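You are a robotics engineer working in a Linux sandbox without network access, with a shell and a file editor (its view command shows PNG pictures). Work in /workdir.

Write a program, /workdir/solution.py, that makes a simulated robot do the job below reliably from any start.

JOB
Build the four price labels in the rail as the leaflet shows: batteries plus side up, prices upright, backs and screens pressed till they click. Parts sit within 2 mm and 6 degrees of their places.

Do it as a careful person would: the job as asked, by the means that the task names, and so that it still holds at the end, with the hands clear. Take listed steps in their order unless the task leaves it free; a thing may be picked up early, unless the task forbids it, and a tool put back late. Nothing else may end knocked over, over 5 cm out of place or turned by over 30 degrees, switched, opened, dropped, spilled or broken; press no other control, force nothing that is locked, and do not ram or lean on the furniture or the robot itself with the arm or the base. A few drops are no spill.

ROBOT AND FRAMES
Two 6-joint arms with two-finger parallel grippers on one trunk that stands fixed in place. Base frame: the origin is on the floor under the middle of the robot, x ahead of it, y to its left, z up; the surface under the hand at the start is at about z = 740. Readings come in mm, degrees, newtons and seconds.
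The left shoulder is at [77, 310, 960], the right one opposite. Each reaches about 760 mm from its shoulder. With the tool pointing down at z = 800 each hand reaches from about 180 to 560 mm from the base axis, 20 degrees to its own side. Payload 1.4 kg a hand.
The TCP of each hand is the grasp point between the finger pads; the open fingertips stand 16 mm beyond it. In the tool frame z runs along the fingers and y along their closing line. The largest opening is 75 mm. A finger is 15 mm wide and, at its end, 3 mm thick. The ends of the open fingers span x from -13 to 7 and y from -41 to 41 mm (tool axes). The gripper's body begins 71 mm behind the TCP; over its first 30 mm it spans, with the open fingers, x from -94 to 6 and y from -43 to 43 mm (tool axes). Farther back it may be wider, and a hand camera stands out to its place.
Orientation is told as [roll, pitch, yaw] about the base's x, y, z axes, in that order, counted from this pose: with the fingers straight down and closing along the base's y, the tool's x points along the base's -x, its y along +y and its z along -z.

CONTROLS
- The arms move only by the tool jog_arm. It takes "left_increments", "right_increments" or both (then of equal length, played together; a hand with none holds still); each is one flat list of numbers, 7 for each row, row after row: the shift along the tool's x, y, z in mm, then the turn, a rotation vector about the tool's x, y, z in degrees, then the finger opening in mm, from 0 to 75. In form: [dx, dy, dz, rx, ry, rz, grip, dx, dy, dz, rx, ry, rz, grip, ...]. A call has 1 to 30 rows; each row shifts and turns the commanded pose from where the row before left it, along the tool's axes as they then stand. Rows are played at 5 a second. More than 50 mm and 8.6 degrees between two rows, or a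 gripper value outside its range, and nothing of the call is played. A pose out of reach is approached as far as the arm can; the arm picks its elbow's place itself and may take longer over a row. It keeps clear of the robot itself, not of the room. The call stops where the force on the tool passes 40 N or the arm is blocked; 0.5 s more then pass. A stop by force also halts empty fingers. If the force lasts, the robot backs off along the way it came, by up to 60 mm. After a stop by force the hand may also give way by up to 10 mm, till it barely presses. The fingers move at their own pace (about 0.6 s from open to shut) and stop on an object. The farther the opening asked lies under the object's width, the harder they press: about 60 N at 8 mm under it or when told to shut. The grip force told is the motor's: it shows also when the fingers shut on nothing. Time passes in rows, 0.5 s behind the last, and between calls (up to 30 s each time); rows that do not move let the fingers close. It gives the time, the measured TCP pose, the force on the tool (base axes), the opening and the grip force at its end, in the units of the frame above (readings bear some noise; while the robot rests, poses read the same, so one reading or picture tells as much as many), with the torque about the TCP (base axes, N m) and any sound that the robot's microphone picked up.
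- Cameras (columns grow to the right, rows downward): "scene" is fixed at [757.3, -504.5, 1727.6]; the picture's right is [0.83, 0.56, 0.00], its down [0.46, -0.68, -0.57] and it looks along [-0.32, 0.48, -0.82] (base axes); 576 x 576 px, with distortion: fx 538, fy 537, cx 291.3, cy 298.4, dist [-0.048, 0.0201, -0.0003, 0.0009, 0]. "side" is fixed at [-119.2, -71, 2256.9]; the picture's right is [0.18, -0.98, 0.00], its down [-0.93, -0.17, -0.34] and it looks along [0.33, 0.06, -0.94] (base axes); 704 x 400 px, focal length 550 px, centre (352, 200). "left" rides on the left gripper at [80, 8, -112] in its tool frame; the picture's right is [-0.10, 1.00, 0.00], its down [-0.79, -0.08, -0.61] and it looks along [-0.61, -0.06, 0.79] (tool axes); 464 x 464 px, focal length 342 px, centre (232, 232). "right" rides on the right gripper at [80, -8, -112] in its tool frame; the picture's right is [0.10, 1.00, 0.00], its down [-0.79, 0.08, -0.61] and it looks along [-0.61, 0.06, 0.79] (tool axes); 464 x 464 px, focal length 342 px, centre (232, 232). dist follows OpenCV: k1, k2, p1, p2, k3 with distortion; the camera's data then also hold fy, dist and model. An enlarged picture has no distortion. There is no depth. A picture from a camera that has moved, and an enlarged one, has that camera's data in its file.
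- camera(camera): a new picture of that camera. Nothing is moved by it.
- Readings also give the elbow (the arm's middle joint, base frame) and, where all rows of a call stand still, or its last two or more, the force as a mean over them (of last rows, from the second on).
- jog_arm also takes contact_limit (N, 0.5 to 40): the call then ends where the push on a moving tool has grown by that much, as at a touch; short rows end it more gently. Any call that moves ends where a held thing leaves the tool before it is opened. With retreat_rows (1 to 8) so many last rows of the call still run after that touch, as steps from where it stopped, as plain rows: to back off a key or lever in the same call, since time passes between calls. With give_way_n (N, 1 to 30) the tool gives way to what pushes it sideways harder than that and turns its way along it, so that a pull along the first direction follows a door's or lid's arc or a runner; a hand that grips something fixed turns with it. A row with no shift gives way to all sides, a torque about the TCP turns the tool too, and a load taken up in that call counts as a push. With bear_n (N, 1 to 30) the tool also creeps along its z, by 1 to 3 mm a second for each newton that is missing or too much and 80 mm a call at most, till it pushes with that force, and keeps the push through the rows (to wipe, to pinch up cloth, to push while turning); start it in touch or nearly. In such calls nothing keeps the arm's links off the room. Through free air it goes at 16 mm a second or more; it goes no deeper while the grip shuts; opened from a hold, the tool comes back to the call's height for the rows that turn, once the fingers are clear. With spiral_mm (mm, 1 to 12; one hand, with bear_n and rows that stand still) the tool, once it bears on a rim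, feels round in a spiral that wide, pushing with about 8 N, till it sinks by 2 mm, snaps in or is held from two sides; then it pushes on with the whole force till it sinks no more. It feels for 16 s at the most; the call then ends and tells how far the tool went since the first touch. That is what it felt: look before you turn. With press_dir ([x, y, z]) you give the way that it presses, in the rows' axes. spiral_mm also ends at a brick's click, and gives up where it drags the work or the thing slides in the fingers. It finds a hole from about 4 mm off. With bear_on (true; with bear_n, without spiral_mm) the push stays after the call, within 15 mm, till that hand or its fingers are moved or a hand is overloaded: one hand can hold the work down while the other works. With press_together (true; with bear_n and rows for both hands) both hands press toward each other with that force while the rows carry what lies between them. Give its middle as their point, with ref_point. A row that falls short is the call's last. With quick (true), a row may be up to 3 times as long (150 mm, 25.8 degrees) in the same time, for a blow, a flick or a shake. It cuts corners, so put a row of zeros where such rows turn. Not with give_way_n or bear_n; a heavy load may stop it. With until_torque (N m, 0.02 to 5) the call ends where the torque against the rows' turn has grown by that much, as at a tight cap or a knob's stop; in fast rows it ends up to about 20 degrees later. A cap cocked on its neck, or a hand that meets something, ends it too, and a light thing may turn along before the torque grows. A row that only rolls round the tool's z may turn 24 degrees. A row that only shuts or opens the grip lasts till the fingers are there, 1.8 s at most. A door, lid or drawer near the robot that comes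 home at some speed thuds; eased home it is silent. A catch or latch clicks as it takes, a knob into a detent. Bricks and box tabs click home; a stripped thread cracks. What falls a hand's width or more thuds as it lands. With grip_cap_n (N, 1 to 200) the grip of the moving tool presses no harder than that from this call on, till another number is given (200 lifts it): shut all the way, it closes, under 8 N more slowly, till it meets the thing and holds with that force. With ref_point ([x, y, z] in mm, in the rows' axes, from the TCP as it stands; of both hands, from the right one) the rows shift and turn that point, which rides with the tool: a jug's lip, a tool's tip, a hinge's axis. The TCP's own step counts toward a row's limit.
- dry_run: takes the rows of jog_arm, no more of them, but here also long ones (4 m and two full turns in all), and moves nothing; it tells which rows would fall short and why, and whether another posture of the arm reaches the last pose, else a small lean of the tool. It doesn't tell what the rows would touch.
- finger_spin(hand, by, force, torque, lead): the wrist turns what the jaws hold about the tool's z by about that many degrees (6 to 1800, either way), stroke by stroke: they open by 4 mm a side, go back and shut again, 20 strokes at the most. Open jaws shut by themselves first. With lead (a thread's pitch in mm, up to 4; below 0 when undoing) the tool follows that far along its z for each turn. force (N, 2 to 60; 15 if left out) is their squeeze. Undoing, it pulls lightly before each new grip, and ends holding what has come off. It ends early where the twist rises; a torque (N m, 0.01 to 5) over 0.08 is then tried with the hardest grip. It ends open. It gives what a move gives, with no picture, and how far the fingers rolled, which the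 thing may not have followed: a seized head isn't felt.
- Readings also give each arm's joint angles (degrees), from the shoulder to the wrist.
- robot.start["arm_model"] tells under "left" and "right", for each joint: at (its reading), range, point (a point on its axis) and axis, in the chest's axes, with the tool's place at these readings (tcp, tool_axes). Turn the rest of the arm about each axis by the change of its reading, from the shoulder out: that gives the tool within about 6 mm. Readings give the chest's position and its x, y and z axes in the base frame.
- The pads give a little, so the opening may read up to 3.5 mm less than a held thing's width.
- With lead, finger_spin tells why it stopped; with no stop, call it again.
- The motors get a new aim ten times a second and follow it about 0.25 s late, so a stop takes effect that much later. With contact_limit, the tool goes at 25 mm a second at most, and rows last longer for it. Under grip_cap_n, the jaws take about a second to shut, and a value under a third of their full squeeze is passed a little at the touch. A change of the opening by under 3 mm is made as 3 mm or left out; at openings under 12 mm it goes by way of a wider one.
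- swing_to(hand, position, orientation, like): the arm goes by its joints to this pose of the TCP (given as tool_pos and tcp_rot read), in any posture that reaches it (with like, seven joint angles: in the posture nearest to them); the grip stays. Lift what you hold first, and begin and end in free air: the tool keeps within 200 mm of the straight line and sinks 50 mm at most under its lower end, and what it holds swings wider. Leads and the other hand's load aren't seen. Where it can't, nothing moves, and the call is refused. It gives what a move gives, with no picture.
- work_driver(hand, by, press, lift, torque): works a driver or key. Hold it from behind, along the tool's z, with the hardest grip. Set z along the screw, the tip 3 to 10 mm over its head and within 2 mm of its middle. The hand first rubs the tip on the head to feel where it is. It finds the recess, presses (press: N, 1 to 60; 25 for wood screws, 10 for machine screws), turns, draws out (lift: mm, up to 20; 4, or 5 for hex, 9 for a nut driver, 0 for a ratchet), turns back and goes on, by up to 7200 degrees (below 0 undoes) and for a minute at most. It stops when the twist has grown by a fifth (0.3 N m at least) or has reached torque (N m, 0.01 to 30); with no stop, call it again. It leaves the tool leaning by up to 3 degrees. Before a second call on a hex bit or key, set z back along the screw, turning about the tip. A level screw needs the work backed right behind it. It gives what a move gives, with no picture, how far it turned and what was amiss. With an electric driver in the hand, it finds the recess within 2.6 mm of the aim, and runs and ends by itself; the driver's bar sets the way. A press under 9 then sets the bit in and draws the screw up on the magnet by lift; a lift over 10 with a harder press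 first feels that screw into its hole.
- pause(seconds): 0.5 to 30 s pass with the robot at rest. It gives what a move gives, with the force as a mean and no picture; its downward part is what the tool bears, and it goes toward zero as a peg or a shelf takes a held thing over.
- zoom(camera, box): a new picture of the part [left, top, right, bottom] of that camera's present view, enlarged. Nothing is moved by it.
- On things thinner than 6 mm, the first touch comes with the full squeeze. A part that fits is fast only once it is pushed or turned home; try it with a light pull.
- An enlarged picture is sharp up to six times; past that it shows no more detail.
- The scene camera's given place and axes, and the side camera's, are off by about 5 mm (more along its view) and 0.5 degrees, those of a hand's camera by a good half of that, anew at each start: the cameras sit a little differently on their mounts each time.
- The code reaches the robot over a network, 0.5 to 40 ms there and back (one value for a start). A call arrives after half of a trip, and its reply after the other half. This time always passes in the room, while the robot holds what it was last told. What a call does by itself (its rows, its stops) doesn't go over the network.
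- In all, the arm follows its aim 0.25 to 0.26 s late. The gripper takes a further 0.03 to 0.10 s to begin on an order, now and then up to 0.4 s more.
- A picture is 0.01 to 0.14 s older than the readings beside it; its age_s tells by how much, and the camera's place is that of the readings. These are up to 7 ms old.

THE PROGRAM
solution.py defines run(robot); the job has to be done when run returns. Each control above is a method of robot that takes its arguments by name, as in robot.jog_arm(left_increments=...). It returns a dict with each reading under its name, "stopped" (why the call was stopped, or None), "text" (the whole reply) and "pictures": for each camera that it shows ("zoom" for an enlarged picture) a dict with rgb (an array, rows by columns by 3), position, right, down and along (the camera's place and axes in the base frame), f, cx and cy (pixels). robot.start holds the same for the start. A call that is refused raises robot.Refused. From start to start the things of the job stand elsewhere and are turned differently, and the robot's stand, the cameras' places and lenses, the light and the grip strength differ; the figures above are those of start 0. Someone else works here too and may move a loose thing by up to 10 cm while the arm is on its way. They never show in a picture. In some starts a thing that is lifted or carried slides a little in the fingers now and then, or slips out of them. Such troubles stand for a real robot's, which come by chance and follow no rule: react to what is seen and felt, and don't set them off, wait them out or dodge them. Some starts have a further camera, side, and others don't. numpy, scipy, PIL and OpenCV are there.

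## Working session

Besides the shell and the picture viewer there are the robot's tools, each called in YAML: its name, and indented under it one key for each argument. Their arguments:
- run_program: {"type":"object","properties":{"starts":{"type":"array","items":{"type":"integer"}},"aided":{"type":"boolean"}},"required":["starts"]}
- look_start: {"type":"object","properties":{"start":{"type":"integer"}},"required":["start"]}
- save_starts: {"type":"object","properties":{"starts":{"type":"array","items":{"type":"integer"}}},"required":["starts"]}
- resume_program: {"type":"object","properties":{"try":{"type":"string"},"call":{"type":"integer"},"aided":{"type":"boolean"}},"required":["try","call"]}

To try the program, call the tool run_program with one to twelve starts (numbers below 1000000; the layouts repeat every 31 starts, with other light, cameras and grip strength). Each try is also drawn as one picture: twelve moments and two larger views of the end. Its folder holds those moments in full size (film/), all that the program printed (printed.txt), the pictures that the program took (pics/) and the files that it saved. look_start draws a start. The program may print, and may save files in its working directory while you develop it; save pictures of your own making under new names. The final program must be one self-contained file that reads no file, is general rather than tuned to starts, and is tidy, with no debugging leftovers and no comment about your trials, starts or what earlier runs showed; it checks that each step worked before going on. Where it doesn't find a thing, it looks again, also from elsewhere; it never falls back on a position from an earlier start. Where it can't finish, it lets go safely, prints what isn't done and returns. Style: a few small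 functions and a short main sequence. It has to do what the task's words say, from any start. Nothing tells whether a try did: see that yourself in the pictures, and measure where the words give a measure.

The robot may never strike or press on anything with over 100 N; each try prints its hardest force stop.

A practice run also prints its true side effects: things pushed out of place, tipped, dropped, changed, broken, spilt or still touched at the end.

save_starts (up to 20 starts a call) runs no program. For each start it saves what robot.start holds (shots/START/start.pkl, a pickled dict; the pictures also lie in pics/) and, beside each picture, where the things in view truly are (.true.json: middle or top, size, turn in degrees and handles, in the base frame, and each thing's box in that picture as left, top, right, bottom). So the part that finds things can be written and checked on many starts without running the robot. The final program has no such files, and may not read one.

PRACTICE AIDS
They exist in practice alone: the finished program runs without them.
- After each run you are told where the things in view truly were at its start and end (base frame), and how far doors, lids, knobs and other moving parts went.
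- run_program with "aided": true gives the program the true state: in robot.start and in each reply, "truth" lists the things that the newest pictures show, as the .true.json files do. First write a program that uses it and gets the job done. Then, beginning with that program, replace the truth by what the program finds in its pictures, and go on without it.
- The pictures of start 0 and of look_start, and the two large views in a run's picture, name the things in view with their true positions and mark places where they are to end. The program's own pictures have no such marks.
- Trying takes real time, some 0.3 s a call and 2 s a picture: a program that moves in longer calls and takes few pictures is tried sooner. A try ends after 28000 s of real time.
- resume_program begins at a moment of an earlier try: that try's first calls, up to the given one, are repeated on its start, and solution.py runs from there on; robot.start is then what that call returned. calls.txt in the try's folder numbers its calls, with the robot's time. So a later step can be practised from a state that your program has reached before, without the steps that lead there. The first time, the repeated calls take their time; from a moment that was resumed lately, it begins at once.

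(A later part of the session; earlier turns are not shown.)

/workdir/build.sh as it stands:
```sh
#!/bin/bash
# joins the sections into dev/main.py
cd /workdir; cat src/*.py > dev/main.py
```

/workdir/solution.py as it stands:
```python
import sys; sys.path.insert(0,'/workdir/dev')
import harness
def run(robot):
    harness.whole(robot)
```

```bash
cd /workdir && sed -n 700,1040p dev/main.py
```

```text
    def lead(self, path):
        """The aims that make the joints follow a path against their friction."""
        aims = []
        for joints in path:
            way, self.goal = joints - self.goal, joints
            friction = FRICTION + [0, (joints[1] - 42) / 45, 0, 0, 0, 0]  # the shoulder's grows with its load
            self.trail = np.where(np.abs(way) > 0.05, np.sign(way) * friction + self.sag, self.trail)
            aims.append(joints + self.trail)
        return aims

    def line(self, start, end, step):
        """Joint angles along the TCP's straight way between two poses, eased in and out."""
        first, last = self.joints_for(start), self.joints_for(end)
        way = (end - start)[:3, 3]
        count = int(max(np.linalg.norm(way) / step, np.abs(last - first).max() / 7)) + 2
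        shares = np.cumsum([1] + [2] * (count - 2) + [1]) / (2 * count - 2)
        return [self.joints_for(pose(self.tool_at(first + share * (last - first))[:3, :3], start[:3, 3] + share * way))
                for share in shares]

    def move(self, tool, step=20, force=0):
        """Go straight to a pose, bearing down with so many newtons on the way."""
        self.play([aim + self.give(force) for aim in self.lead(self.line(self.tool_at(self.goal), tool, step))])

    def approach(self, tool):
        """Come down onto a pose, always the same way, so that what is missed once is made up for next time."""
        start, end = self.joints_for(shift(z=RISE) @ tool), self.joints_for(tool)
        start += SIDESTEP * (-1 if start[2] < end[2] else 1) ** np.array([0, 0, 1, 1, 0, 0])
        self.goal = self.joints
        self.play(self.lead(self.line(self.pose, self.tool_at(start), 20) + list(np.linspace(start, end, 6))))
        miss = 0.7 * (end - self.joints).clip(-1.5, 1.5)
        self.sag, self.trail = (self.sag + miss).clip(-3, 3), self.trail + miss

    def give(self, force):
        """By how much the joints' aim has to lead them for a downward push of so many newtons."""
        return -force * jacobian(self.hand, self.joints, self.read[:3, 3])[2] / STIFFNESS

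    def push(self, stages):
        """Go on through stages of (pose, downward force in N)."""
        self.play([self.joints_for(tool) + self.trail + self.give(force) for tool, force in stages])
        self.goal = self.joints_for(stages[-1][0])

    def press(self, tool, most, clicks):
        """Press ever harder at this pose until so many clicks are heard, then ease off."""
        clicks += self.clicks
        with suppress(Mishap):  # where the arm can press no harder, the robot itself ends the push
            for force in range(16, most + 1, 6):
                if self.clicks < clicks:
                    self.push([(tool, force - 3), (tool, force), (tool, force)])
            self.push([(tool, 8), (tool, 0)])

    def feel(self, force):
        """Press straight down, feeling round in a spiral for as long as the held part stands on a rim."""
        clicks = self.clicks
        self.jog([0, 0, 0, 0, 0, 0, self.gap], bear_n=force, spiral_mm=4, press_dir=(-self.pose[2, :3]).tolist())
        if not self.fault and self.clicks == clicks:  # then some of the push is left
            self.aim = forward(self.hand, self.joints + self.give(10))

    def relax(self):
        """Stop pushing, so that the hand stays where it is when the fingers open."""
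        self.goal, self.trail = self.joints, self.trail / 2
        self.play([self.goal + self.trail])

    def grip(self, gap):
        self.gap = gap
        self.jog([0, 0, 0, 0, 0, 0, float(gap)] * 3)

    def holds(self, width):
        return abs(self.opening - width + 1) < 3.5

    def level(self, seen, expected, doubt):
        """Estimate the arm's errors anew, now that a thing has been seen at one pose and expected at another."""
        before = self.pose
        slopes = np.c_[jacobian(self.hand, self.joints + self.error[:6], seen[:3, 3] - self.error[6:]), np.eye(6, 3)]
        miss = np.r_[(expected - seen)[:3, 3], untwist(expected @ inv(seen))[3:]]
        self.sightings.append(np.c_[slopes, miss + slopes @ self.error] / np.array(doubt)[:, None])
        rows, misses = np.hsplit(np.vstack(self.sightings), [9])
        weight = fresh = np.repeat(0.1 + 0.7 ** np.arange(len(self.sightings))[::-1], 6)[:, None]
        for _ in range(8):
            error = np.linalg.solve(rows.T @ (weight * rows) + np.linalg.inv(error_spread(self.hand)),
                                    rows.T @ (weight * misses))
            weight = fresh / (1 + ((misses - rows @ error) / 2) ** 2)
        self.error = error[:, 0]
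        return self.pose @ inv(before)

    def look(self, things=(), window=None):
        view = super().look(things, window)
        view.camera = self.pose @ self.mount
        view.blockers.append((Shape(hand_shape(round(self.opening)).solids[:5], 500), self.pose, 1.5))
        return view

    def calibrate(self):
        """Find where the camera truly sits from the fingertips in its pictures, at three openings."""
        shots, ray = [], np.array([0, 0, 10]) - self.mount[:3, 3]
        for gap in (20, 42, 62):
            self.grip(gap)
            view = self.look(window=[100, 80, 364, 344])
            view.camera = self.mount
            view.blockers = [(Shape(fingers(self.opening, [(-1.5, -20, 6), (-3, -20, 6)]), 50), np.eye(4), 1)]
            shots.append((view, Shape(fingers(self.opening, FINGER[:2]), 0.5)))
        places = [fit(*shot, shift(*depth * ray), 10, doubt=(8, 8, 8, 0.4, 0.2, 0.4), step=0.8)[0]
                  for shot in shots for depth in (-0.06, -0.03, 0, 0.03, 0.06)]
        place, match = best((place, np.mean([refine(*shot, place, [0.01] * 6, [0.5])[1] for shot in shots]))
                            for place in places)
        if match > 0.3:
            self.mount = inv(place) @ self.mount


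# ---------------------------------------------------------------- the job

TIPS = {"back": 9.5, "battery": 0, "screen": 4.5}  # height of the fingertips over a part's underside in a grasp
ALIKE = {"back": (0, 180), "battery": range(0, 360, 15), "screen": (0,)}  # turns that leave a part the same
TILTS = (0, 10, 20, 30, 40, -10, -20)
WINDOW = [82, 20, 382, 320]  # the part of a hand's picture round the fingertips
HOVER = 30
# The doubts about a thing's pose before and after a close look at it.
DOUBTS = {"back": (LOOSE, (4, 4, 1.5, 0.7, 0.7, 1)), "screen": (LOOSE, (4, 4, 1.5, 0.7, 0.7, 1)),
          "rail": ((8, 8, 8, 1.5, 1.5, 4), (4, 4, 1.5, 0.7, 0.7, 1)),
          "board": ((8, 8, 8, 1, 1, 4), (4, 4, 1.5, 1, 1, 1)),
          "battery": ((8, 8, 4, 0.03, 0.03, 0.03), (4, 4, 3, 20, 20, 20))}
OUTLOOKS = [(255, 320, 15, 10), (330, 320, 15, 20), (270, 110, -20, 0), (330, 110, -20, 20)]  # x, y, yaw, tilt


def grasp(kind, side, tilt):
    """The tool's pose in the frame of a part that it holds across its width."""
    tool = turn("z", side) @ turn("y", -tilt) @ DOWN @ shift(-2, 0, -12)
    return shift(z=TIPS[kind] - apply(tool, grid((-5, 7), [0], [16]))[:, 2].min()) @ tool


def flat(place):
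    return shift(*place[:2, 3], TABLE) @ turn("z", heading(place[:2, 0]))


def outlook(arm, x, y, yaw, tilt):
    """A pose high over the arm's own side of the table; the first of the outlooks is its home."""
    side = np.sign(SHOULDERS[arm.hand][1])
    return shift(x, side * y, TABLE + 230) @ turn("z", side * yaw) @ turn("y", -tilt) @ DOWN


def home(arm):
    return outlook(arm, *OUTLOOKS[0])


class Bench:
    """The table with all that is known to be on it, and the steps of the work."""

    def __init__(self, robot):
        self.arms = [Arm(robot, hand) for hand in SHOULDERS]
        self.cameras = [Camera(robot, name) for name in ("scene", "side") if name in robot.start["pictures"]]
        self.rail, self.board = Thing("rail", rail_shape()), Thing("board", board_shape(), "wood")
        self.leaflet = Thing("leaflet", leaflet_shape())
        self.parts = ([Thing("back", back_shape(length), colour) for colour, (length, _) in LABELS.items()]
                      + [Thing("battery", battery_shape(), colour) for colour in LABELS]
                      + [Thing("screen", screen_shape(length), colour) for colour, (length, _) in LABELS.items()])
        self.things = [self.rail, self.board, self.leaflet] + self.parts  # all but the parts that are built in
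        for battery, x in zip([part for part in self.parts if part.kind == "battery"], POSTS):
            battery.base, battery.place = self.board, shift(x, 0, POST_TOP)
        self.posts = {}  # each battery's own place on the board
        self.tried = []  # the grasps chosen so far; one that had to be repeated gives way to others
        self.clicks = 0  # how many the parts taken up so far have to give

    @property
    def due(self):
        """How many clicks have yet to be heard."""
        return max(0, self.clicks - sum(arm.clicks for arm in self.arms))

    def latched(self, part):
        """Whether the part in work has been heard to click; a battery gives no click."""
        return part.kind != "battery" and not self.due

    def seat(self, part):
        return self.rail.pose @ shift(LABELS[part.colour][1], 0, SEAT[part.kind])

    def accept(self, part):
        """From now on the part counts as a piece of the rail."""
        self.rail.shape = self.rail.shape.joined(part.shape, inv(self.rail.pose) @ self.seat(part))
        self.things.remove(part)

    def on_board(self):
        return [thing for thing in self.things if thing.base is self.board]

    def room(self, points, but=None):
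        """How far these points stay from the things on the table; the leaflet is known only roughly."""
        return np.min([np.full(len(points), 500)]
                      + [thing.shape.distance(apply(inv(thing.pose), points)) - 10 * (thing is self.leaflet)
                         for thing in self.things if thing.pose is not None and thing is not but], 0)

    def vacant(self, view, place):
        """Whether no known thing lies at this place or just in front of it."""
        spot = flat(place)[:3, 3] + (0, 0, 5)
        return self.room(spot + grid(range(0, 40, 5)) * unit(view.camera[:3, 3] - spot)).min() > 4

    def in_view(self, arm, tool, part, place):
        """Whether the camera of a hand that hovers over this pose has a clear line to a part's place."""
        line = np.linspace((shift(z=HOVER) @ tool @ arm.mount)[:3, 3], place[:3, 3] + (0, 0, 15), 12)
        return min(ROBOT[arm.hand].distance(line).min(), self.room(line, part).min()) > 0

    # ---- moving about

    def travel(self, arm, goal, part=None):
        """Take the hand to a pose over the top of things, with the other arm out of its way."""
        for other in self.arms:
            if other is not arm:
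                self.park(other)
        self.route(arm, goal, part)

    def park(self, arm):
        if np.linalg.norm((arm.pose - home(arm))[:3, 3]) > 30:
            self.route(arm, home(arm))

    def route(self, arm, goal, part=None):
        def swept(tool):
            load = apply(tool @ arm.held, part.shape.corners) if part else np.empty((0, 3))
            return np.r_[hull(arm.hand, tool, arm.opening), load]

        here = arm.tool_at(arm.goal)
        start, end = (shift(z=max(0, TABLE + 58 - swept(T)[:, 2].min())) @ T for T in (here, goal))
        least = min(15, *(self.room(swept(T), part).min() - 3 for T in (start, end)))
        middle = shift(330, (start[1, 3] + end[1, 3]) / 2, TABLE + 130) @ DOWN
        for stops in ([start, end], [start, middle, end]):
            across = [joints for a, b in zip(stops, stops[1:]) for joints in arm.line(a, b, 35)]
            poses = [arm.tool_at(joints) for joints in across]
            if all(arm.leeway(T) > -4 and self.room(swept(T), part).min() > least for T in poses):
                break
        up = arm.line(here, start, 20) if start[2, 3] > here[2, 3] + 2 else []
        down = arm.line(end, goal, 20) if end[2, 3] > goal[2, 3] + 2 else []
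        arm.play(arm.lead(up + across + down + [arm.joints_for(goal)] * 2))

    def hover(self, arm, tool, part=None):
        self.travel(arm, shift(z=RISE) @ tool, part)
        self.settle(arm, tool, 3.5)

    def settle(self, arm, tool, within):
        if arm.leeway(tool) < -8:
            raise Mishap(f"the {arm.hand} arm can't reach so far")
        for _ in range(4):
            arm.approach(tool)
            if np.linalg.norm((arm.pose - tool)[:3, 3]) < within:
                return

    # ---- finding things

    def scan(self, camera):
        """Look for the things whose place is not known, first in the whole picture and then closely."""
        wide = camera.look([self.leaflet])
        if self.leaflet.pose is None:
            place, match = sweep(wide, self.leaflet.shape, 700, (-120, -90, -60))
            self.leaflet.put(place if match > 0.5 else None)
        hints = sorted(patches(wide), key=lambda hint: hint[0] == "white")
        if self.rail.pose is None:
            hints.insert(0, (None, sweep(wide, self.rail.shape, 390, (-120, -90, -60, 60, 90, 120))[0], 380, 60))
        for paint, guess, length, width in hints:
            wanted = [thing for thing in self.things
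                      if thing.base is None and thing.pose is None and could_be(thing, paint, length, width)]
            if wanted and self.vacant(wide, guess):
                close = camera.look(self.things, wide.window(apply(guess, box(length + 50, width + 50, 0, 22))))
                for thing in wanted:
                    place = recognise(close, thing, guess, camera.doubt)
                    if place is not None and self.vacant(wide, place):
                        thing.put(flat(place))
                        break

    def find(self, wanted, outlooks=OUTLOOKS):
        """Look until these things are found: from the fixed cameras, then with a hand here and there."""
        for spot, arm in [(None, None)] + list(product(outlooks, self.arms)):
            if all(thing.pose is not None for thing in wanted):
                return
            if arm:
                self.travel(arm, outlook(arm, *spot))
            for camera in self.cameras + [arm] * bool(arm):
                if any(thing.pose is None for thing in wanted):
                    self.scan(camera)

    def prepare(self):
        """Measure the hands' cameras, find everything and give each label the battery that lies nearest to it."""
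        for arm in self.arms:
            arm.swing(home(arm))
            arm.calibrate()
        self.find([thing for thing in self.things if thing.kind != "battery"])
        if self.rail.pose is None or self.board.pose is None:
            raise Mishap("the rail or the battery board is not found")
        posts = sorted((battery.pose for battery in self.on_board()), key=lambda T: (inv(self.rail.pose) @ T)[0, 3])
        for battery, post in zip(self.on_board(), posts):
            battery.put(post, self.board)
            self.posts[battery] = battery.place

    # ---- looking closely

    def sight(self, arm, view, thing, reach):
        """Measure a thing on the table near its known place, and level the arm's readings by it."""
        shape, (before, after) = thing.shape, DOUBTS[thing.kind]
        for battery in self.on_board() * (thing is self.board):
            shape = shape.joined(battery.shape, battery.place)
        place, match = follow(view, shape, thing.pose, reach, before)
        if match < 0.42 or thing in self.parts and (match < 0.5 or apart(place, thing.pose) > reach + 8):
            raise Mishap(f"the {thing} is not where it was expected", thing)
        near = shift((inv(place) @ arm.pose)[0, 3] * (thing not in self.parts))
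        correction = arm.level(place @ near, flat(thing.pose @ near), after)
        view.camera = correction @ view.camera
        thing.put(correction @ place)

    def take_bearings(self, arm):
        """Level an arm's readings for the first time, from well above the part that is handiest to it."""
        own = list(product([arm], (0, 180), TILTS))
        ways = [(cost, part, part.pose @ grasp(part.kind, side, tilt))
                for part in self.parts if part.pose is not None and part.base is None
                for (_, side, tilt), (cost, _) in self.grasps(part, part.pose, among=own).items()]
        if ways:
            _, part, tool = min(ways, key=lambda way: way[0])
            self.hover(arm, shift(z=45) @ tool)
            self.sight(arm, arm.look(self.things, WINDOW), part, 35)

    def locate(self, arm, part, reach):
        """Measure where a part lies, together with what it lies on, and make sure that it is the right way up."""
        view = arm.look([thing for thing in self.things if thing not in self.on_board() + [self.board]], WINDOW)
        self.sight(arm, view, part.base or part, reach)
        if part.base:
            doubt = (4, 4, 0.3, 0.1, 0.1, 0.01) if part.base is self.board else (4, 4, 2, 4, 4, 4)
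            place = measure(view, part, part.pose, 10, yaws(0), doubt)
            if place is None:
                raise Mishap(f"the {part} is not where it was expected", part)
            part.put(place, part.base)
        elif not resembles(view, part, part.pose):
            raise Mishap(f"the {part} does not look as it should", part)
        if part.kind == "screen" and lettering(view, part.pose)[1] < 0:
            part.put(part.pose @ turn("z", 180), part.base)
            raise Mishap(f"the {part} lies the other way round")

    def sight_held(self, arm, view, part):
        """Measure how the part sits in the fingers, unless it looks just as it did before."""
        guess, eye = arm.pose @ arm.held, view.camera[:3, 3]
        pitches, doubt = [turn("y", a) for a in range(-12, 13, 3)], (4, 1, 3, 0.6, 4, 0.6)
        if part.face is not None and np.vdot(part.face, face(view, part, guess)) > 0.92:
            return
        if part.printed:
            place, likeness = best(trace(view, part, guess @ shift(z=z), 12, pitches, doubt) for z in (0, -3))
            seen = likeness > LIKENESS
        elif part.kind == "battery":  # too small to show its distance, or its lean at all closely
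            place, match = fit(view, part.shape, guess, 10, pitches, (4, 1, 0.01, 1, 4, 0.01), 0.8)
            place = pose(guess[:3, :3], eye + unit(place[:3, 3] - eye) * np.linalg.norm(guess[:3, 3] - eye))
            seen = match > 0.4
        else:
```

```bash
cd /workdir && sed -n 1040,1370p dev/main.py
```

```text
        else:
            place, match = refine(view, part.shape, guess, doubt, CLOSE)
            if match < 0.75:
                others = [fit(view, part.shape, guess @ shift(z=z), 10, pitches, doubt, 0.8) for z in (-3, 0, 3)]
                place, match = best([(place, match + 0.1)] + others)
            seen = match > 0.4
        if not seen:
            raise Mishap(f"the {part} is not seen in the fingers")
        arm.held = inv(arm.pose) @ place
        if not part.printed:
            part.face = face(view, part, place)

    def close_in(self, arm, part, grip):
        """Hover over a part and locate it, once more if it turns out to lie well off to one side."""
        for _ in range(2):
            self.hover(arm, shift(z=HOVER) @ part.pose @ grip)
            self.locate(arm, part, 30)
            if apart(arm.pose, part.pose @ grip) < 15:
                return

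    def inspect(self, arm, part):
        """Note where the part lies if it is seen in or near its seat; gives its distance from the seat."""
        part.put(self.seat(part), self.rail)
        view = arm.look(self.things, WINDOW)
        self.sight(arm, view, self.rail, 14)
        place = measure(view, part, part.pose, 0, yaws(0), (1, 1, 0.5, 0.3, 0.3, 0.5))
        if place is None:
            place = measure(view, part, part.pose @ shift(z=3), 36, yaws(180, 4), (4, 4, 3, 6, 6, 4))
        if place is None:
            part.put(None)
            return np.inf
        part.put(place, self.rail)
        return apart(place, self.seat(part))

    # ---- planning

    def grasps(self, part, place, turns=(0,), among=None):
        """The grasps that work on a part at this pose, as {(arm, side, tilt): (cost, turn of the part)}."""
        found, slack = {}, 8 * (place[2, 3] > TABLE + 5)  # on the rail and the board the fingertips go in close
        for key, turned in product(among or product(self.arms, (0, 180), TILTS), turns):
            arm, side, tilt = key
            tool = place @ turn("z", turned) @ grasp(part.kind, side, tilt)
            spare = min(arm.leeway(tool), arm.leeway(shift(z=HOVER + RISE) @ tool))
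            if spare > 0 and self.in_view(arm, tool, part, place):
                hand = hull(arm.hand, tool, WIDTH[part.kind] + 18)
                room = (self.room(hand, part) + np.clip(place[2, 3] + 16 - hand[:, 2], 0, slack)).min()
                cost = (tilt / 15) ** 2 + max(0, 3 - spare / 5) + max(0, 8 - room) / 2
                cost += 2 * self.tried.count((part, key))
                if room > 2 and cost < found.get(key, (np.inf,))[0]:
                    found[key] = cost, turned
        return found

    def free_spots(self, part):
        """Poses on the table with room all round for the part, those in easy reach first."""
        places = grid(range(250, 500, 20), range(-360, 361, 20), [TABLE + 3])
        spare = self.room(places, part) - np.abs(part.shape.corners[:, 0]).max() - 22
        cost = np.hypot(places[:, 0] - 330, 0.7 * places[:, 1]) - 3 * spare.clip(0, 20)
        chosen = []
        for k in np.argsort(cost):
            if spare[k] > 0 and all(np.linalg.norm(places[k] - other) > 45 for other in chosen):
                chosen.append(places[k])
        return [shift(x, y, TABLE) @ turn("z", yaw) for x, y, _ in chosen[:14] for yaw in range(0, 360, 30)]

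    def plan(self, part):
        """How to take the part next: (arm, the tool's pose in the part's frame, where to put it down or None)."""
        alike = ALIKE[part.kind]
        picks, puts = self.grasps(part, part.pose, alike), self.grasps(part, self.seat(part))
        ways = [(picks[key][0] + 2 * puts[key][0], key, None) for key in picks if key in puts]
        if picks and min((way[0] for way in ways), default=np.inf) > 12:
            firsts, seconds = (sorted(keys, key=keys.get)[:5] for keys in (picks, puts))
            for spot in self.free_spots(part):
                downs = self.grasps(part, spot, among=firsts)
                ups = downs and self.grasps(part, spot, alike[::3] if len(alike) > 2 else alike, seconds)
                rest = min((ups[key][0] + 2 * puts[key][0] for key in ups), default=50)
                ways += [(12 + picks[key][0] + downs[key][0] + rest, key, spot) for key in downs]
        if not ways:
            return None, None, None
        cost, (arm, side, tilt), spot = min(ways, key=lambda way: way[0])
        part.put(part.pose @ turn("z", picks[arm, side, tilt][1]), part.base)
        self.tried.append((part, (arm, side, tilt)))
        return arm, grasp(part.kind, side, tilt), spot

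    def touches(self, arm, part):
        """The tool's poses with the shut fingertips on top of a part, as (lean, pose), the handiest first."""
        outward, found = turn("z", heading(part.pose[:3, 3] - SHOULDERS[arm.hand])), []
        end = max(0, part.shape.corners[:, 0].max() - 22)  # nearer to an edge, the part would tip over
        for x, lean in product({-end, 0, end}, product(range(-40, 51, 10), range(-30, 31, 15), range(-90, 91, 45))):
            tilt, roll, spin = lean
            tool = outward @ turn("y", -tilt) @ turn("x", roll) @ DOWN @ turn("z", spin) @ shift(-1, 0, -15)
            tool = shift(*apply(part.pose, np.array([x, 0, TOP[part.kind] + 2]))) @ tool
            spare = min(arm.leeway(tool), arm.leeway(shift(z=HOVER + RISE) @ tool))
            if spare > -4 and self.in_view(arm, tool, part, part.pose):
                hand = hull(arm.hand, tool, 0)
                body = hand[np.linalg.norm(hand - tool[:3, 3], axis=1) > 65]
                room = min(self.room(hand, part).min(), body[:, 2].min() - TABLE - 20)
                cost = (tilt / 15) ** 2 + (roll / 15) ** 2 + abs(spin) / 45 + abs(x) / 8 + max(0, 5 - spare / 4)
                found.append((cost + 2 * max(0, 9 - room) + 2 * self.tried.count((part, lean)), lean, tool))
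        return [item[1:] for item in sorted(found, key=lambda item: item[0])]

    def plan_drag(self, part):
        """How to slide a part to where it is easier to take: (arm, the tool's pose in its frame, the shift)."""
        arm = min(self.arms, key=lambda arm: np.linalg.norm(part.pose[:3, 3] - SHOULDERS[arm.hand]))
        way = np.array([350, np.clip(part.pose[1, 3], -300, 300), TABLE]) - part.pose[:3, 3]
        pulls = [turn("z", a)[:3, 0] * length for length in (140, 100, 70, 40) for a in range(0, 360, 10)]
        outline = apply(part.pose, part.shape.points[::5])
        least = min(15, self.room(outline, part).min() - 1)
        pulls = [pull for pull in sorted(pulls, key=lambda pull: np.linalg.norm(way - pull))[:70]
                 if all(self.room(outline + share * pull, part).min() > least for share in np.linspace(0.1, 1.2, 8))]
        for pull, (lean, tool) in product(pulls, self.touches(arm, part)[:3]):
            if all(arm.leeway(T) > 0 and self.room(hull(arm.hand, T, 0), part).min() > 4
                   for T in (shift(*share * pull) @ tool for share in (0.25, 0.5, 0.75, 1))):
                self.tried.append((part, lean))
                return arm, inv(part.pose) @ tool, pull
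        raise Mishap(f"the {part} is out of reach", part)

    # ---- handling

    def slide(self, arm, tool, pull):
        """Set the shut fingertips down at this pose and draw them along with what lies under them."""
        arm.gap = 0
        self.settle(arm, shift(z=8) @ tool, 3)
        arm.push([(shift(z=4) @ tool, 0), (tool, 0), (tool, 3), (tool, 6), (tool, 8)])
        arm.move(shift(*pull) @ tool, min(8, np.linalg.norm(pull) / 4), force=8)
        arm.move(shift(z=30) @ shift(*pull) @ tool)

    def drag(self, part):
        arm, touch, pull = self.plan_drag(part)
        arm.gap = 60
        self.close_in(arm, part, touch)
        self.slide(arm, part.pose @ touch, pull)
        (part.base or part).put(None)  # what it lies on comes along

    def straddle(self, arm, part, grip):
        """Bring the open fingers down round a part; a battery is so small that it is looked at again from there."""
        small = part.kind == "battery"
        for _ in range(5):
            self.settle(arm, part.pose @ grip, 1.4 if small else 2.5)
            if small:
                self.locate(arm, part, 6)
            miss = (inv(part.pose) @ arm.pose - grip)[:3, 3]
            if (np.abs(miss) < ((2, 3, 1.8) if small else (5, 4, 2.5))).all():
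                return
        raise Mishap(f"the fingers can't be lined up with the {part}")

    def pick(self, arm, part, grip):
        arm.gap = WIDTH[part.kind] + 18
        if part.base is self.board:  # a post leaves room for the fingertips under the battery
            grip = shift(z=-2) @ grip
        self.close_in(arm, part, grip)
        self.straddle(arm, part, grip)
        arm.grip(0)
        if not arm.holds(WIDTH[part.kind]):
            raise Mishap(f"the fingers missed the {part}", part)
        held = inv(arm.pose) @ part.pose
        arm.held = shift(y=-held[1, 3]) @ pose(inv(grip)[:3, :3], held[:3, 3])
        if part.kind != "screen" or part.base is None:  # a screen's edges are hard to tell from the rail's
            part.face = None
        part.put(None)
        self.sight_held(arm, arm.look(self.things, WINDOW), part)

    def align(self, arm, part):
        """Hold the part just over its seat, going by sight."""
        self.hover(arm, shift(z=RIM[part.kind] + 15) @ self.seat(part) @ inv(arm.held), part)
        for attempt in range(8):
            view = arm.look(self.things, WINDOW)
            self.sight_held(arm, view, part)
            view.blockers.append((part.shape, arm.pose @ arm.held, 1))
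            self.sight(arm, view, self.rail, 4 if attempt else 30)
            goal = self.seat(part) @ shift(z=RIM[part.kind] + 4)
            miss = untwist(inv(goal) @ arm.pose @ arm.held)
            if (np.abs(miss) < (1.2, 1.2, 2.5, 1.5, 1.5, 1)).all() or self.latched(part):
                return
            self.settle(arm, goal @ inv(arm.held), 1.5)
        raise Mishap(f"the {part} can't be lined up with its seat")

    def lower(self, arm, place, height):
        """Lower the held part from this height until it bears lightly on what is under it."""
        tool = place @ inv(arm.held)
        arm.push([(shift(z=z) @ tool, 0) for z in np.arange(height, -1, -2)] + [(tool, 2), (tool, 3)])
        return tool

    def let_go(self, arm, part):
        if not arm.fault:
            arm.relax()
        for _ in range(3):
            arm.grip(WIDTH[part.kind] + 18)
            if arm.opening > WIDTH[part.kind] + 8:
                break
        arm.held = None
        arm.move(shift(z=30) @ arm.pose)
        if arm.adrift:
            arm.swing(shift(z=10) @ arm.pose)

    def put_down(self, arm, part, spot):
        self.travel(arm, shift(z=14) @ spot @ inv(arm.held), part)
        self.lower(arm, spot @ shift(z=-2), 12)
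        part.put(spot)
        self.let_go(arm, part)

    def insert(self, arm, part):
        """Set the part into its seat, and press a back or screen till it clicks."""
        try:
            tool = self.lower(arm, self.seat(part), RIM[part.kind] + 2)
            if part.kind != "battery":
                arm.push([(tool, 7), (tool, 10), (tool, 10)])
                if self.due and arm.pose[2, 3] - tool[2, 3] > 2.5:
                    arm.feel(20)
                else:
                    arm.press(tool, 22, self.due)
        finally:  # it may be fast in the rail, so it is never carried off from here
            part.put(self.seat(part), self.rail)
            self.let_go(arm, part)

    def press_home(self, arm, part, grip):
        """Press with the shut fingers on a back or screen that lies in its seat; tell if it has clicked."""
        if self.inspect(arm, part) > 2:
            return False
        tool = self.seat(part) @ shift(z=TOP[part.kind] - TIPS[part.kind]) @ grip
        arm.gap = 0
        self.settle(arm, shift(z=10) @ tool, 4)
        arm.push([(shift(z=z) @ tool, 0) for z in range(8, -1, -2)] + [(tool, 5), (tool, 10)])
        arm.press(tool, 34, self.due)
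        arm.move(shift(z=25) @ tool)
        return not self.due

    def rub_home(self, arm, part, grip):
        """Rub a battery toward the middle of its clips, so that it lies flat; tell if it is then seen there."""
        off = self.inspect(arm, part)
        for _ in range(3):
            if off > 10:
                return False
            way = (self.seat(part) - part.pose)[:3, 3] * (1, 1, 0) + 1e-6
            tool = shift(*-way) @ self.seat(part) @ shift(z=TOP["battery"]) @ grip
            self.slide(arm, tool, way + 10 * unit(way))  # the wrist gives by about that much
            arm.grip(WIDTH[part.kind] + 18)
            off = self.inspect(arm, part)
            if off < 0.9:
                break
        return off < 1.5 and not self.due

    def review(self, part):
        """Look at a part's seat from above and press the part if it lies there; tell if it is home."""
        puts = self.grasps(part, self.seat(part))
        if not puts:
            raise Mishap(f"the seat of the {part} is out of reach")
        arm, side, tilt = min(puts, key=lambda key: puts[key][0] + key[2] / 10)
        grip, arm.gap = grasp(part.kind, side, tilt), WIDTH[part.kind] + 18
        self.hover(arm, shift(z=HOVER + 10) @ self.seat(part) @ grip)
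        return (self.rub_home if part.kind == "battery" else self.press_home)(arm, part, grip)

    def advance(self, part):
        """Take the part one move nearer to its seat, or into it; tell if it is home."""
        self.find([part.base or part], OUTLOOKS[:1])
        self.find([self.rail])
        if self.rail.pose is None:
            raise Mishap("the rail is not found")
        for arm in self.arms:
            if not arm.sightings:
                self.take_bearings(arm)
        if (part.pose is None or part.base is self.rail) and self.review(part):
            return True
        self.find([part.base or part])
        if part.pose is None and part in self.posts:  # it may have stayed on its post, or fallen back onto it
            part.base, part.place = self.board, self.posts[part]
        if part.pose is None:
            raise Mishap(f"the {part} is not found")
        arm, grip, spot = self.plan(part)
        if arm is None:
            return self.drag(part)
        self.pick(arm, part, grip)
        if spot is not None:
            return self.put_down(arm, part, spot)
        self.align(arm, part)
        self.insert(arm, part)
        return self.latched(part)

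    def recover(self, part, lost):
        """After a mishap get the hands empty and up in the clear, and forget the places of what was lost."""
        for _, arm in product(range(3), self.arms):
            try:
                if arm.held is not None and arm.holds(WIDTH[part.kind]) and not self.latched(part):
                    if arm.adrift:
                        arm.swing(shift(z=20) @ arm.pose)
                    spot = max(self.free_spots(part), key=lambda spot: arm.leeway(spot @ inv(arm.held)))
                    self.put_down(arm, part, spot)
                elif arm.adrift or arm.gap == 0:
                    self.let_go(arm, part)
            except Mishap as mishap:
                print(f"While recovering: {mishap}.")
        for thing in lost:
            thing.put(None)

    def install(self, part):
        """Build the part in; tell if that has worked."""
        self.clicks = max(self.clicks, sum(arm.clicks for arm in self.arms)) + (part.kind != "battery")
        mishaps = []
        for _ in range(12):
            try:
                if self.advance(part):
                    self.accept(part)
                    return True
            except Mishap as mishap:
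                print(f"Mishap: {mishap}.")
                self.recover(part, mishap.lost)
                mishaps.append(str(mishap))
                if mishaps.count(str(mishap)) > (1 if "not found" in str(mishap) else 4):
                    break
        return False


def run(robot):
    bench = Bench(robot)
    try:
        bench.prepare()
        all(bench.install(part) for part in bench.parts)
    except Mishap as mishap:
        print(f"Stopping: {mishap}.")
    left = [str(part) for part in bench.parts if part in bench.things]
    if left:
        print("Not built in:", ", ".join(left))
    for arm in bench.arms:
        try:
            bench.park(arm)
        except Mishap as mishap:
            print(f"While parking: {mishap}.")
```

```bash
cd /workdir && ./build.sh && cp dev/main.py solution.py && cp -r src tmp/src_070 && python -c "import ast;ast.parse(open('solution.py').read());print('ok')" && md5sum solution.py
```

```text
ok
9333b11bd256431068eec1837631a3dc  solution.py
```

run_program:
  starts: [216,217,218,219,220,221]

```text
start 216: the program ran to its end; ended at 672 s after 349 calls; force stops 0; side effects: none; picture: runs/071_start216/film.png
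truly, at the start (base frame, mm): label rail middle [430.0, -75.0, 751.0], turned -89.0 degrees; coin battery middle [515.0, 3.0, 759.0], turned -88.0 degrees; coin battery middle [517.0, -57.0, 759.0], turned -88.0 degrees; coin battery middle [519.0, -117.0, 759.0], turned -88.0 degrees; coin battery middle [520.0, -177.0, 759.0], turned -88.0 degrees; green label back middle [440.0, 231.0, 751.0], turned -173.0 degrees; green label screen middle [248.0, -351.0, 746.0], turned -126.0 degrees; white label back middle [421.0, 336.0, 751.0], turned -66.0 degrees; white label screen middle [629.0, -388.0, 746.0], turned 26.0 degrees; red label back middle [297.0, 288.0, 751.0], turned 159.0 degrees; red label screen middle [383.0, -378.0, 746.0], turned -101.0 degrees; yellow label back middle [246.0, 40.0, 751.0], turned -35.0 degrees; yellow label screen middle [547.0, -535.0, 746.0], turned -13.0 degrees; battery board middle [518.0, -87.0, 748.0], turned -88.0 degrees
truly, at the end (base frame, mm): label rail middle [430.0, -75.0, 751.0], turned -89.0 degrees; coin battery middle [427.0, 75.0, 774.0], turned -29.0 degrees; coin battery middle [429.0, -29.0, 774.0], turned -134.0 degrees; coin battery middle [430.0, -126.0, 774.0], turned -119.0 degrees; coin battery middle [432.0, -218.0, 774.0], turned -93.0 degrees; green label back middle [427.0, 75.0, 767.0], turned 90.0 degrees; green label screen middle [427.0, 75.0, 777.0], turned -89.0 degrees; white label back middle [429.0, -29.0, 767.0], turned -89.0 degrees; white label screen middle [429.0, -29.0, 777.0], turned -90.0 degrees; red label back middle [430.0, -127.0, 767.0], turned -90.0 degrees; red label screen middle [430.0, -127.0, 777.0], turned -90.0 degrees; yellow label back middle [432.0, -219.0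, 767.0], turned -90.0 degrees; yellow label screen middle [432.0, -219.0, 777.0], turned -89.0 degrees; battery board middle [516.0, -87.0, 748.0], turned -89.0 degrees
Mishap: the white label's back is not where it was expected.

start 217: the program ran to its end; ended at 717 s after 357 calls; force stops 0; side effects: none; picture: runs/071_start217/film.png
truly, at the start (base frame, mm): label rail middle [418.0, 57.0, 751.0], turned 87.0 degrees; coin battery middle [527.0, 159.0, 759.0], turned -96.0 degrees; coin battery middle [520.0, 99.0, 759.0], turned -96.0 degrees; coin battery middle [514.0, 39.0, 759.0], turned -96.0 degrees; coin battery middle [508.0, -20.0, 759.0], turned -96.0 degrees; green label back middle [339.0, 515.0, 751.0], turned 3.0 degrees; green label screen middle [590.0, -199.0, 746.0], turned -173.0 degrees; white label back middle [596.0, 484.0, 751.0], turned -120.0 degrees; white label screen middle [331.0, -222.0, 746.0], turned 10.0 degrees; red label back middle [261.0, 327.0, 751.0], turned 90.0 degrees; red label screen middle [197.0, -284.0, 746.0], turned -62.0 degrees; yellow label back middle [498.0, 431.0, 751.0], turned 129.0 degrees; yellow label screen middle [450.0, -437.0, 746.0], turned 150.0 degrees; battery board middle [517.0, 69.0, 748.0], turned -96.0 degrees
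truly, at the end (base frame, mm): label rail middle [418.0, 57.0, 751.0], turned 88.0 degrees; coin battery middle [423.0, 201.0, 774.0], turned -82.0 degrees; coin battery middle [420.0, 109.0, 774.0], turned -62.0 degrees; green label back middle [411.0, -92.0, 767.0], turned -93.0 degrees; green label screen middle [411.0, -92.0, 777.0], turned 87.0 degrees; white label back middle [416.0, 11.0, 767.0], turned 87.0 degrees; white label screen middle [416.0, 11.0, 777.0], turned 87.0 degrees; red label back middle [420.0, 109.0, 767.0], turned -93.0 degrees; red label screen middle [420.0, 109.0, 777.0], turned 87.0 degrees; yellow label back middle [424.0, 201.0, 767.0], turned 87.0 degrees; yellow label screen middle [424.0, 201.0, 777.0], turned 87.0 degrees; end cap middle [393.0, -657.0, 754.0], turned 0.0 degrees; battery board middle [517.0, 69.0, 748.0], turned -96.0 degrees
Mishap: the red label's back is not where it was expected.

start 218: the program ran to its end; ended at 691 s after 342 calls; force stops 0; side effects: none; picture: runs/071_start218/film.png
truly, at the start (base frame, mm): label rail middle [421.0, -58.0, 751.0], turned -90.0 degrees; coin battery middle [536.0, 72.0, 759.0], turned -90.0 degrees; coin battery middle [536.0, 12.0, 759.0], turned -90.0 degrees; coin battery middle [537.0, -48.0, 759.0], turned -90.0 degrees; coin battery middle [537.0, -108.0, 759.0], turned -90.0 degrees; green label back middle [273.0, 7.0, 751.0], turned 120.0 degrees; green label screen middle [306.0, -146.0, 746.0], turned -110.0 degrees; white label back middle [484.0, 226.0, 751.0], turned -167.0 degrees; white label screen middle [442.0, -455.0, 746.0], turned -65.0 degrees; red label back middle [582.0, 329.0, 751.0], turned -141.0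 degrees; red label screen middle [453.0, -325.0, 746.0], turned -79.0 degrees; yellow label back middle [364.0, 208.0, 751.0], turned 18.0 degrees; yellow label screen middle [635.0, -363.0, 746.0], turned 9.0 degrees; battery board middle [537.0, -18.0, 748.0], turned -90.0 degrees; leaflet middle [696.0, -60.0, 873.0], turned -82.0 degrees
truly, at the end (base frame, mm): label rail middle [421.0, -58.0, 751.0], turned -90.0 degrees; coin battery middle [422.0, 92.0, 774.0], turned -44.0 degrees; coin battery middle [421.0, -12.0, 774.0], turned -153.0 degrees; coin battery middle [422.0, -110.0, 774.0], turned -33.0 degrees; coin battery middle [420.0, -202.0, 774.0], turned -137.0 degrees; green label back middle [421.0, 92.0, 767.0], turned 90.0 degrees; green label screen middle [421.0, 92.0, 777.0], turned -90.0 degrees; white label back middle [421.0, -12.0, 767.0], turned 90.0 degrees; white label screen middle [421.0, -12.0, 777.0], turned -90.0 degrees; red label back middle [421.0, -110.0, 767.0], turned 89.0 degrees; red label screen middle [421.0, -110.0, 777.0], turned -90.0 degrees; yellow label back middle [421.0, -202.0, 767.0], turned 90.0 degrees; yellow label screen middle [421.0, -202.0, 777.0], turned -90.0 degrees

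start 219: the program ran to its end; ended at 756 s after 368 calls; force stops 0; side effects: none; picture: runs/071_start219/film.png
truly, at the start (base frame, mm): label rail middle [421.0, 92.0, 751.0], turned -90.0 degrees; coin battery middle [501.0, 118.0, 759.0], turned -84.0 degrees; coin battery middle [507.0, 58.0, 759.0], turned -84.0 degrees; coin battery middle [514.0, -2.0, 759.0], turned -84.0 degrees; coin battery middle [521.0, -61.0, 759.0], turned -84.0 degrees; green label back middle [313.0, 577.0, 751.0], turned 114.0 degrees; green label screen middle [500.0, -184.0, 746.0], turned 24.0 degrees; white label back middle [508.0, 277.0, 751.0], turned -76.0 degrees; white label screen middle [307.0, -87.0, 746.0], turned 108.0 degrees; red label back middle [281.0, 224.0, 751.0], turned -127.0 degrees; red label screen middle [364.0, -340.0, 746.0], turned 56.0 degrees; yellow label back middle [440.0, 441.0, 751.0], turned 16.0 degrees; yellow label screen middle [326.0, -223.0, 746.0], turned 130.0 degrees; battery board middle [511.0, 28.0, 748.0], turned -84.0 degrees; leaflet middle [698.0, 90.0, 873.0], turned -81.0 degrees
truly, at the end (base frame, mm): label rail middle [421.0, 92.0, 751.0], turned -90.0 degrees; coin battery middle [421.0, 242.0, 774.0], turned 132.0 degrees; coin battery middle [421.0, 137.0, 774.0], turned -46.0 degrees; coin battery middle [421.0, 40.0, 774.0], turned -29.0 degrees; coin battery middle [421.0, -52.0, 774.0], turned 89.0 degrees; green label back middle [421.0, 242.0, 767.0], turned -91.0 degrees; green label screen middle [421.0, 242.0, 777.0], turned -91.0 degrees; white label back middle [421.0, 138.0, 767.0], turned -91.0 degrees; white label screen middle [421.0, 138.0, 777.0], turned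 -91.0 degrees; red label back middle [421.0, 40.0, 767.0], turned 90.0 degrees; red label screen middle [421.0, 40.0, 777.0], turned -91.0 degrees; yellow label back middle [421.0, -52.0, 767.0], turned -90.0 degrees; yellow label screen middle [421.0, -52.0, 777.0], turned -90.0 degrees; end cap middle [393.0, -607.0, 754.0], turned 0.0 degrees
Mishap: the red label's back is not where it was expected.

start 220: the program ran to its end; ended at 714 s after 342 calls; force stops 0; side effects: none; picture: runs/071_start220/film.png
truly, at the start (base frame, mm): label rail middle [471.0, -58.0, 751.0], turned -90.0 degrees; coin battery middle [594.0, 85.0, 759.0], turned -92.0 degrees; coin battery middle [592.0, 25.0, 759.0], turned -92.0 degrees; coin battery middle [591.0, -35.0, 759.0], turned -92.0 degrees; coin battery middle [589.0, -95.0, 759.0], turned -92.0 degrees; green label back middle [583.0, 232.0, 751.0], turned 178.0 degrees; green label screen middle [305.0, -79.0, 746.0], turned 8.0 degrees; white label back middle [469.0, 416.0, 751.0], turned -86.0 degrees; white label screen middle [533.0, -347.0, 746.0], turned 6.0 degrees; red label back middle [604.0, 360.0, 751.0], turned 166.0 degrees; red label screen middle [445.0, -444.0, 746.0], turned 136.0 degrees; yellow label back middle [457.0, 243.0, 751.0], turned -160.0 degrees; yellow label screen middle [311.0, -306.0, 746.0], turned 128.0 degrees; battery board middle [591.0, -5.0, 748.0], turned -92.0 degrees
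truly, at the end (base frame, mm): label rail middle [471.0, -58.0, 751.0], turned -90.0 degrees; coin battery middle [471.0, 92.0, 774.0], turned -152.0 degrees; coin battery middle [471.0, -12.0, 774.0], turned -152.0 degrees; coin battery middle [471.0, -110.0, 774.0], turned -15.0 degrees; coin battery middle [471.0, -202.0, 774.0], turned -27.0 degrees; green label back middle [471.0, 92.0, 767.0], turned 90.0 degrees; green label screen middle [471.0, 92.0, 777.0], turned -90.0 degrees; white label back middle [471.0, -12.0, 767.0], turned 90.0 degrees; white label screen middle [471.0, -12.0, 777.0], turned -90.0 degrees; red label back middle [471.0, -110.0, 767.0], turned -91.0 degrees; red label screen middle [471.0, -110.0, 777.0], turned -90.0 degrees; yellow label back middle [471.0, -202.0, 767.0], turned -90.0 degrees; yellow label screen middle [471.0, -202.0, 777.0], turned -91.0 degrees

start 221: the program ran to its end; ended at 603 s after 282 calls; force stops 0; side effects: none; picture: runs/071_start221/film.png
truly, at the start (base frame, mm): label rail middle [307.0, -14.0, 751.0], turned 107.0 degrees; coin battery middle [550.0, 102.0, 759.0], turned -88.0 degrees; coin battery middle [552.0, 42.0, 759.0], turned -88.0 degrees; coin battery middle [553.0, -18.0, 759.0], turned -88.0 degrees; coin battery middle [555.0, -78.0, 759.0], turned -88.0 degrees; green label back middle [456.0, 242.0, 751.0], turned 65.0 degrees; green label screen middle [632.0, -294.0, 746.0], turned -130.0 degrees; white label back middle [487.0, 462.0, 751.0], turned 95.0 degrees; white label screen middle [476.0, -274.0, 746.0], turned -69.0 degrees; red label back middle [433.0, 351.0, 751.0], turned -44.0 degrees; red label screen middle [473.0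, -478.0, 746.0], turned -144.0 degrees; yellow label back middle [552.0, 295.0, 751.0], turned -22.0 degrees; yellow label screen middle [386.0, -333.0, 746.0], turned 95.0 degrees; battery board middle [552.0, 12.0, 748.0], turned -88.0 degrees
truly, at the end (base frame, mm): label rail middle [307.0, -14.0, 751.0], turned 107.0 degrees; coin battery middle [550.0, 102.0, 759.0], turned -88.0 degrees; coin battery middle [552.0, 42.0, 759.0], turned -88.0 degrees; coin battery middle [553.0, -18.0, 759.0], turned -88.0 degrees; coin battery middle [555.0, -78.0, 760.0], turned -89.0 degrees; green label back middle [350.0, -158.0, 767.0], turned -74.0 degrees; green label screen middle [632.0, -294.0, 746.0], turned -130.0 degrees; white label back middle [320.0, -58.0, 767.0], turned -74.0 degrees; white label screen middle [476.0, -274.0, 746.0], turned -69.0 degrees; red label back middle [292.0, 36.0, 767.0], turned -74.0 degrees; red label screen middle [473.0, -478.0, 746.0], turned -144.0 degrees; yellow label back middle [266.0, 124.0, 767.0], turned -74.0 degrees; yellow label screen middle [386.0, -333.0, 746.0], turned 95.0 degrees
Mishap: the fingers can't be lined up with the green label's battery.
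Mishap: the fingers can't be lined up with the green label's battery.
Mishap: the fingers can't be lined up with the green label's battery.
Mishap: the fingers can't be lined up with the green label's battery.
Mishap: the fingers can't be lined up with the green label's battery.
Not built in: green label's battery, white label's battery, red label's battery, yellow label's battery, green label's screen, white label's screen, red label's screen, yellow label's screen
```

```bash
cd /workdir && md5sum solution.py dev/main.py && ls runs/071_start221 && ls runs/071_start221/pics | wc -l && cat runs/071_start221/printed.txt | head -20 && sed -n '105,200p' runs/071_start221/calls.txt | cut -c1-200
```

```text
9333b11bd256431068eec1837631a3dc  solution.py
9333b11bd256431068eec1837631a3dc  dev/main.py
calls.txt
film
film.png
pics
printed.txt
solution.py
142
Mishap: the fingers can't be lined up with the green label's battery.
Mishap: the fingers can't be lined up with the green label's battery.
Mishap: the fingers can't be lined up with the green label's battery.
Mishap: the fingers can't be lined up with the green label's battery.
Mishap: the fingers can't be lined up with the green label's battery.
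Not built in: green label's battery, white label's battery, red label's battery, yellow label's battery, green label's screen, white label's screen, red label's screen, yellow label's screen
105 214.6 s jog_arm
106 214.6 s zoom
107 218.2 s jog_arm
108 219.3 s jog_arm
109 226.4 s jog_arm
110 227.7 s jog_arm
111 228.9 s jog_arm
112 229.6 s swing_to
113 234.5 s jog_arm
114 238.2 s jog_arm
115 240.4 s jog_arm
116 242.7 s jog_arm
117 245.1 s jog_arm
118 247.6 s jog_arm
119 247.6 s zoom
120 251.6 s jog_arm
121 253.9 s jog_arm
122 256.4 s jog_arm
123 258.8 s jog_arm
124 258.8 s zoom
125 262.2 s jog_arm
126 264.6 s jog_arm
127 267.0 s jog_arm
128 269.5 s jog_arm
129 269.5 s zoom
130 272.8 s jog_arm
131 275.2 s jog_arm
132 277.5 s jog_arm
133 280.0 s jog_arm
134 280.0 s zoom
135 283.2 s jog_arm
136 285.5 s jog_arm
137 287.8 s jog_arm
138 290.4 s jog_arm
139 290.4 s zoom
140 293.7 s jog_arm
141 296.0 s jog_arm
142 298.4 s jog_arm
143 300.7 s jog_arm
144 300.7 s zoom
145 307.1 s jog_arm
146 309.3 s jog_arm
147 311.8 s jog_arm
148 314.3 s jog_arm
149 316.7 s jog_arm
150 316.7 s zoom
151 320.4 s jog_arm
152 322.7 s jog_arm
153 325.1 s jog_arm
154 327.4 s jog_arm
155 327.4 s zoom
156 330.9 s jog_arm
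157 333.3 s jog_arm
158 335.6 s jog_arm
159 337.9 s jog_arm
160 338.0 s zoom
161 341.2 s jog_arm
162 343.6 s jog_arm
163 345.9 s jog_arm
164 348.2 s jog_arm
165 348.2 s zoom
166 351.4 s jog_arm
167 353.8 s jog_arm
168 356.1 s jog_arm
169 358.5 s jog_arm
170 358.5 s zoom
171 361.8 s jog_arm
172 364.2 s jog_arm
173 366.6 s jog_arm
174 368.9 s jog_arm
175 368.9 s zoom
176 372.7 s jog_arm
177 374.9 s jog_arm
178 377.5 s jog_arm
179 380.1 s jog_arm
180 382.4 s jog_arm
181 382.4 s zoom
182 385.8 s jog_arm
183 388.0 s jog_arm
184 390.4 s jog_arm
185 393.0 s jog_arm
186 395.3 s jog_arm
187 395.3 s zoom
188 399.5 s jog_arm
189 401.8 s jog_arm
190 404.1 s jog_arm
191 406.5 s jog_arm
192 406.5 s zoom
193 409.8 s jog_arm
194 412.1 s jog_arm
195 414.4 s jog_arm
196 416.8 s jog_arm
197 416.8 s zoom
198 420.2 s jog_arm
199 422.5 s jog_arm
200 424.9 s jog_arm
```

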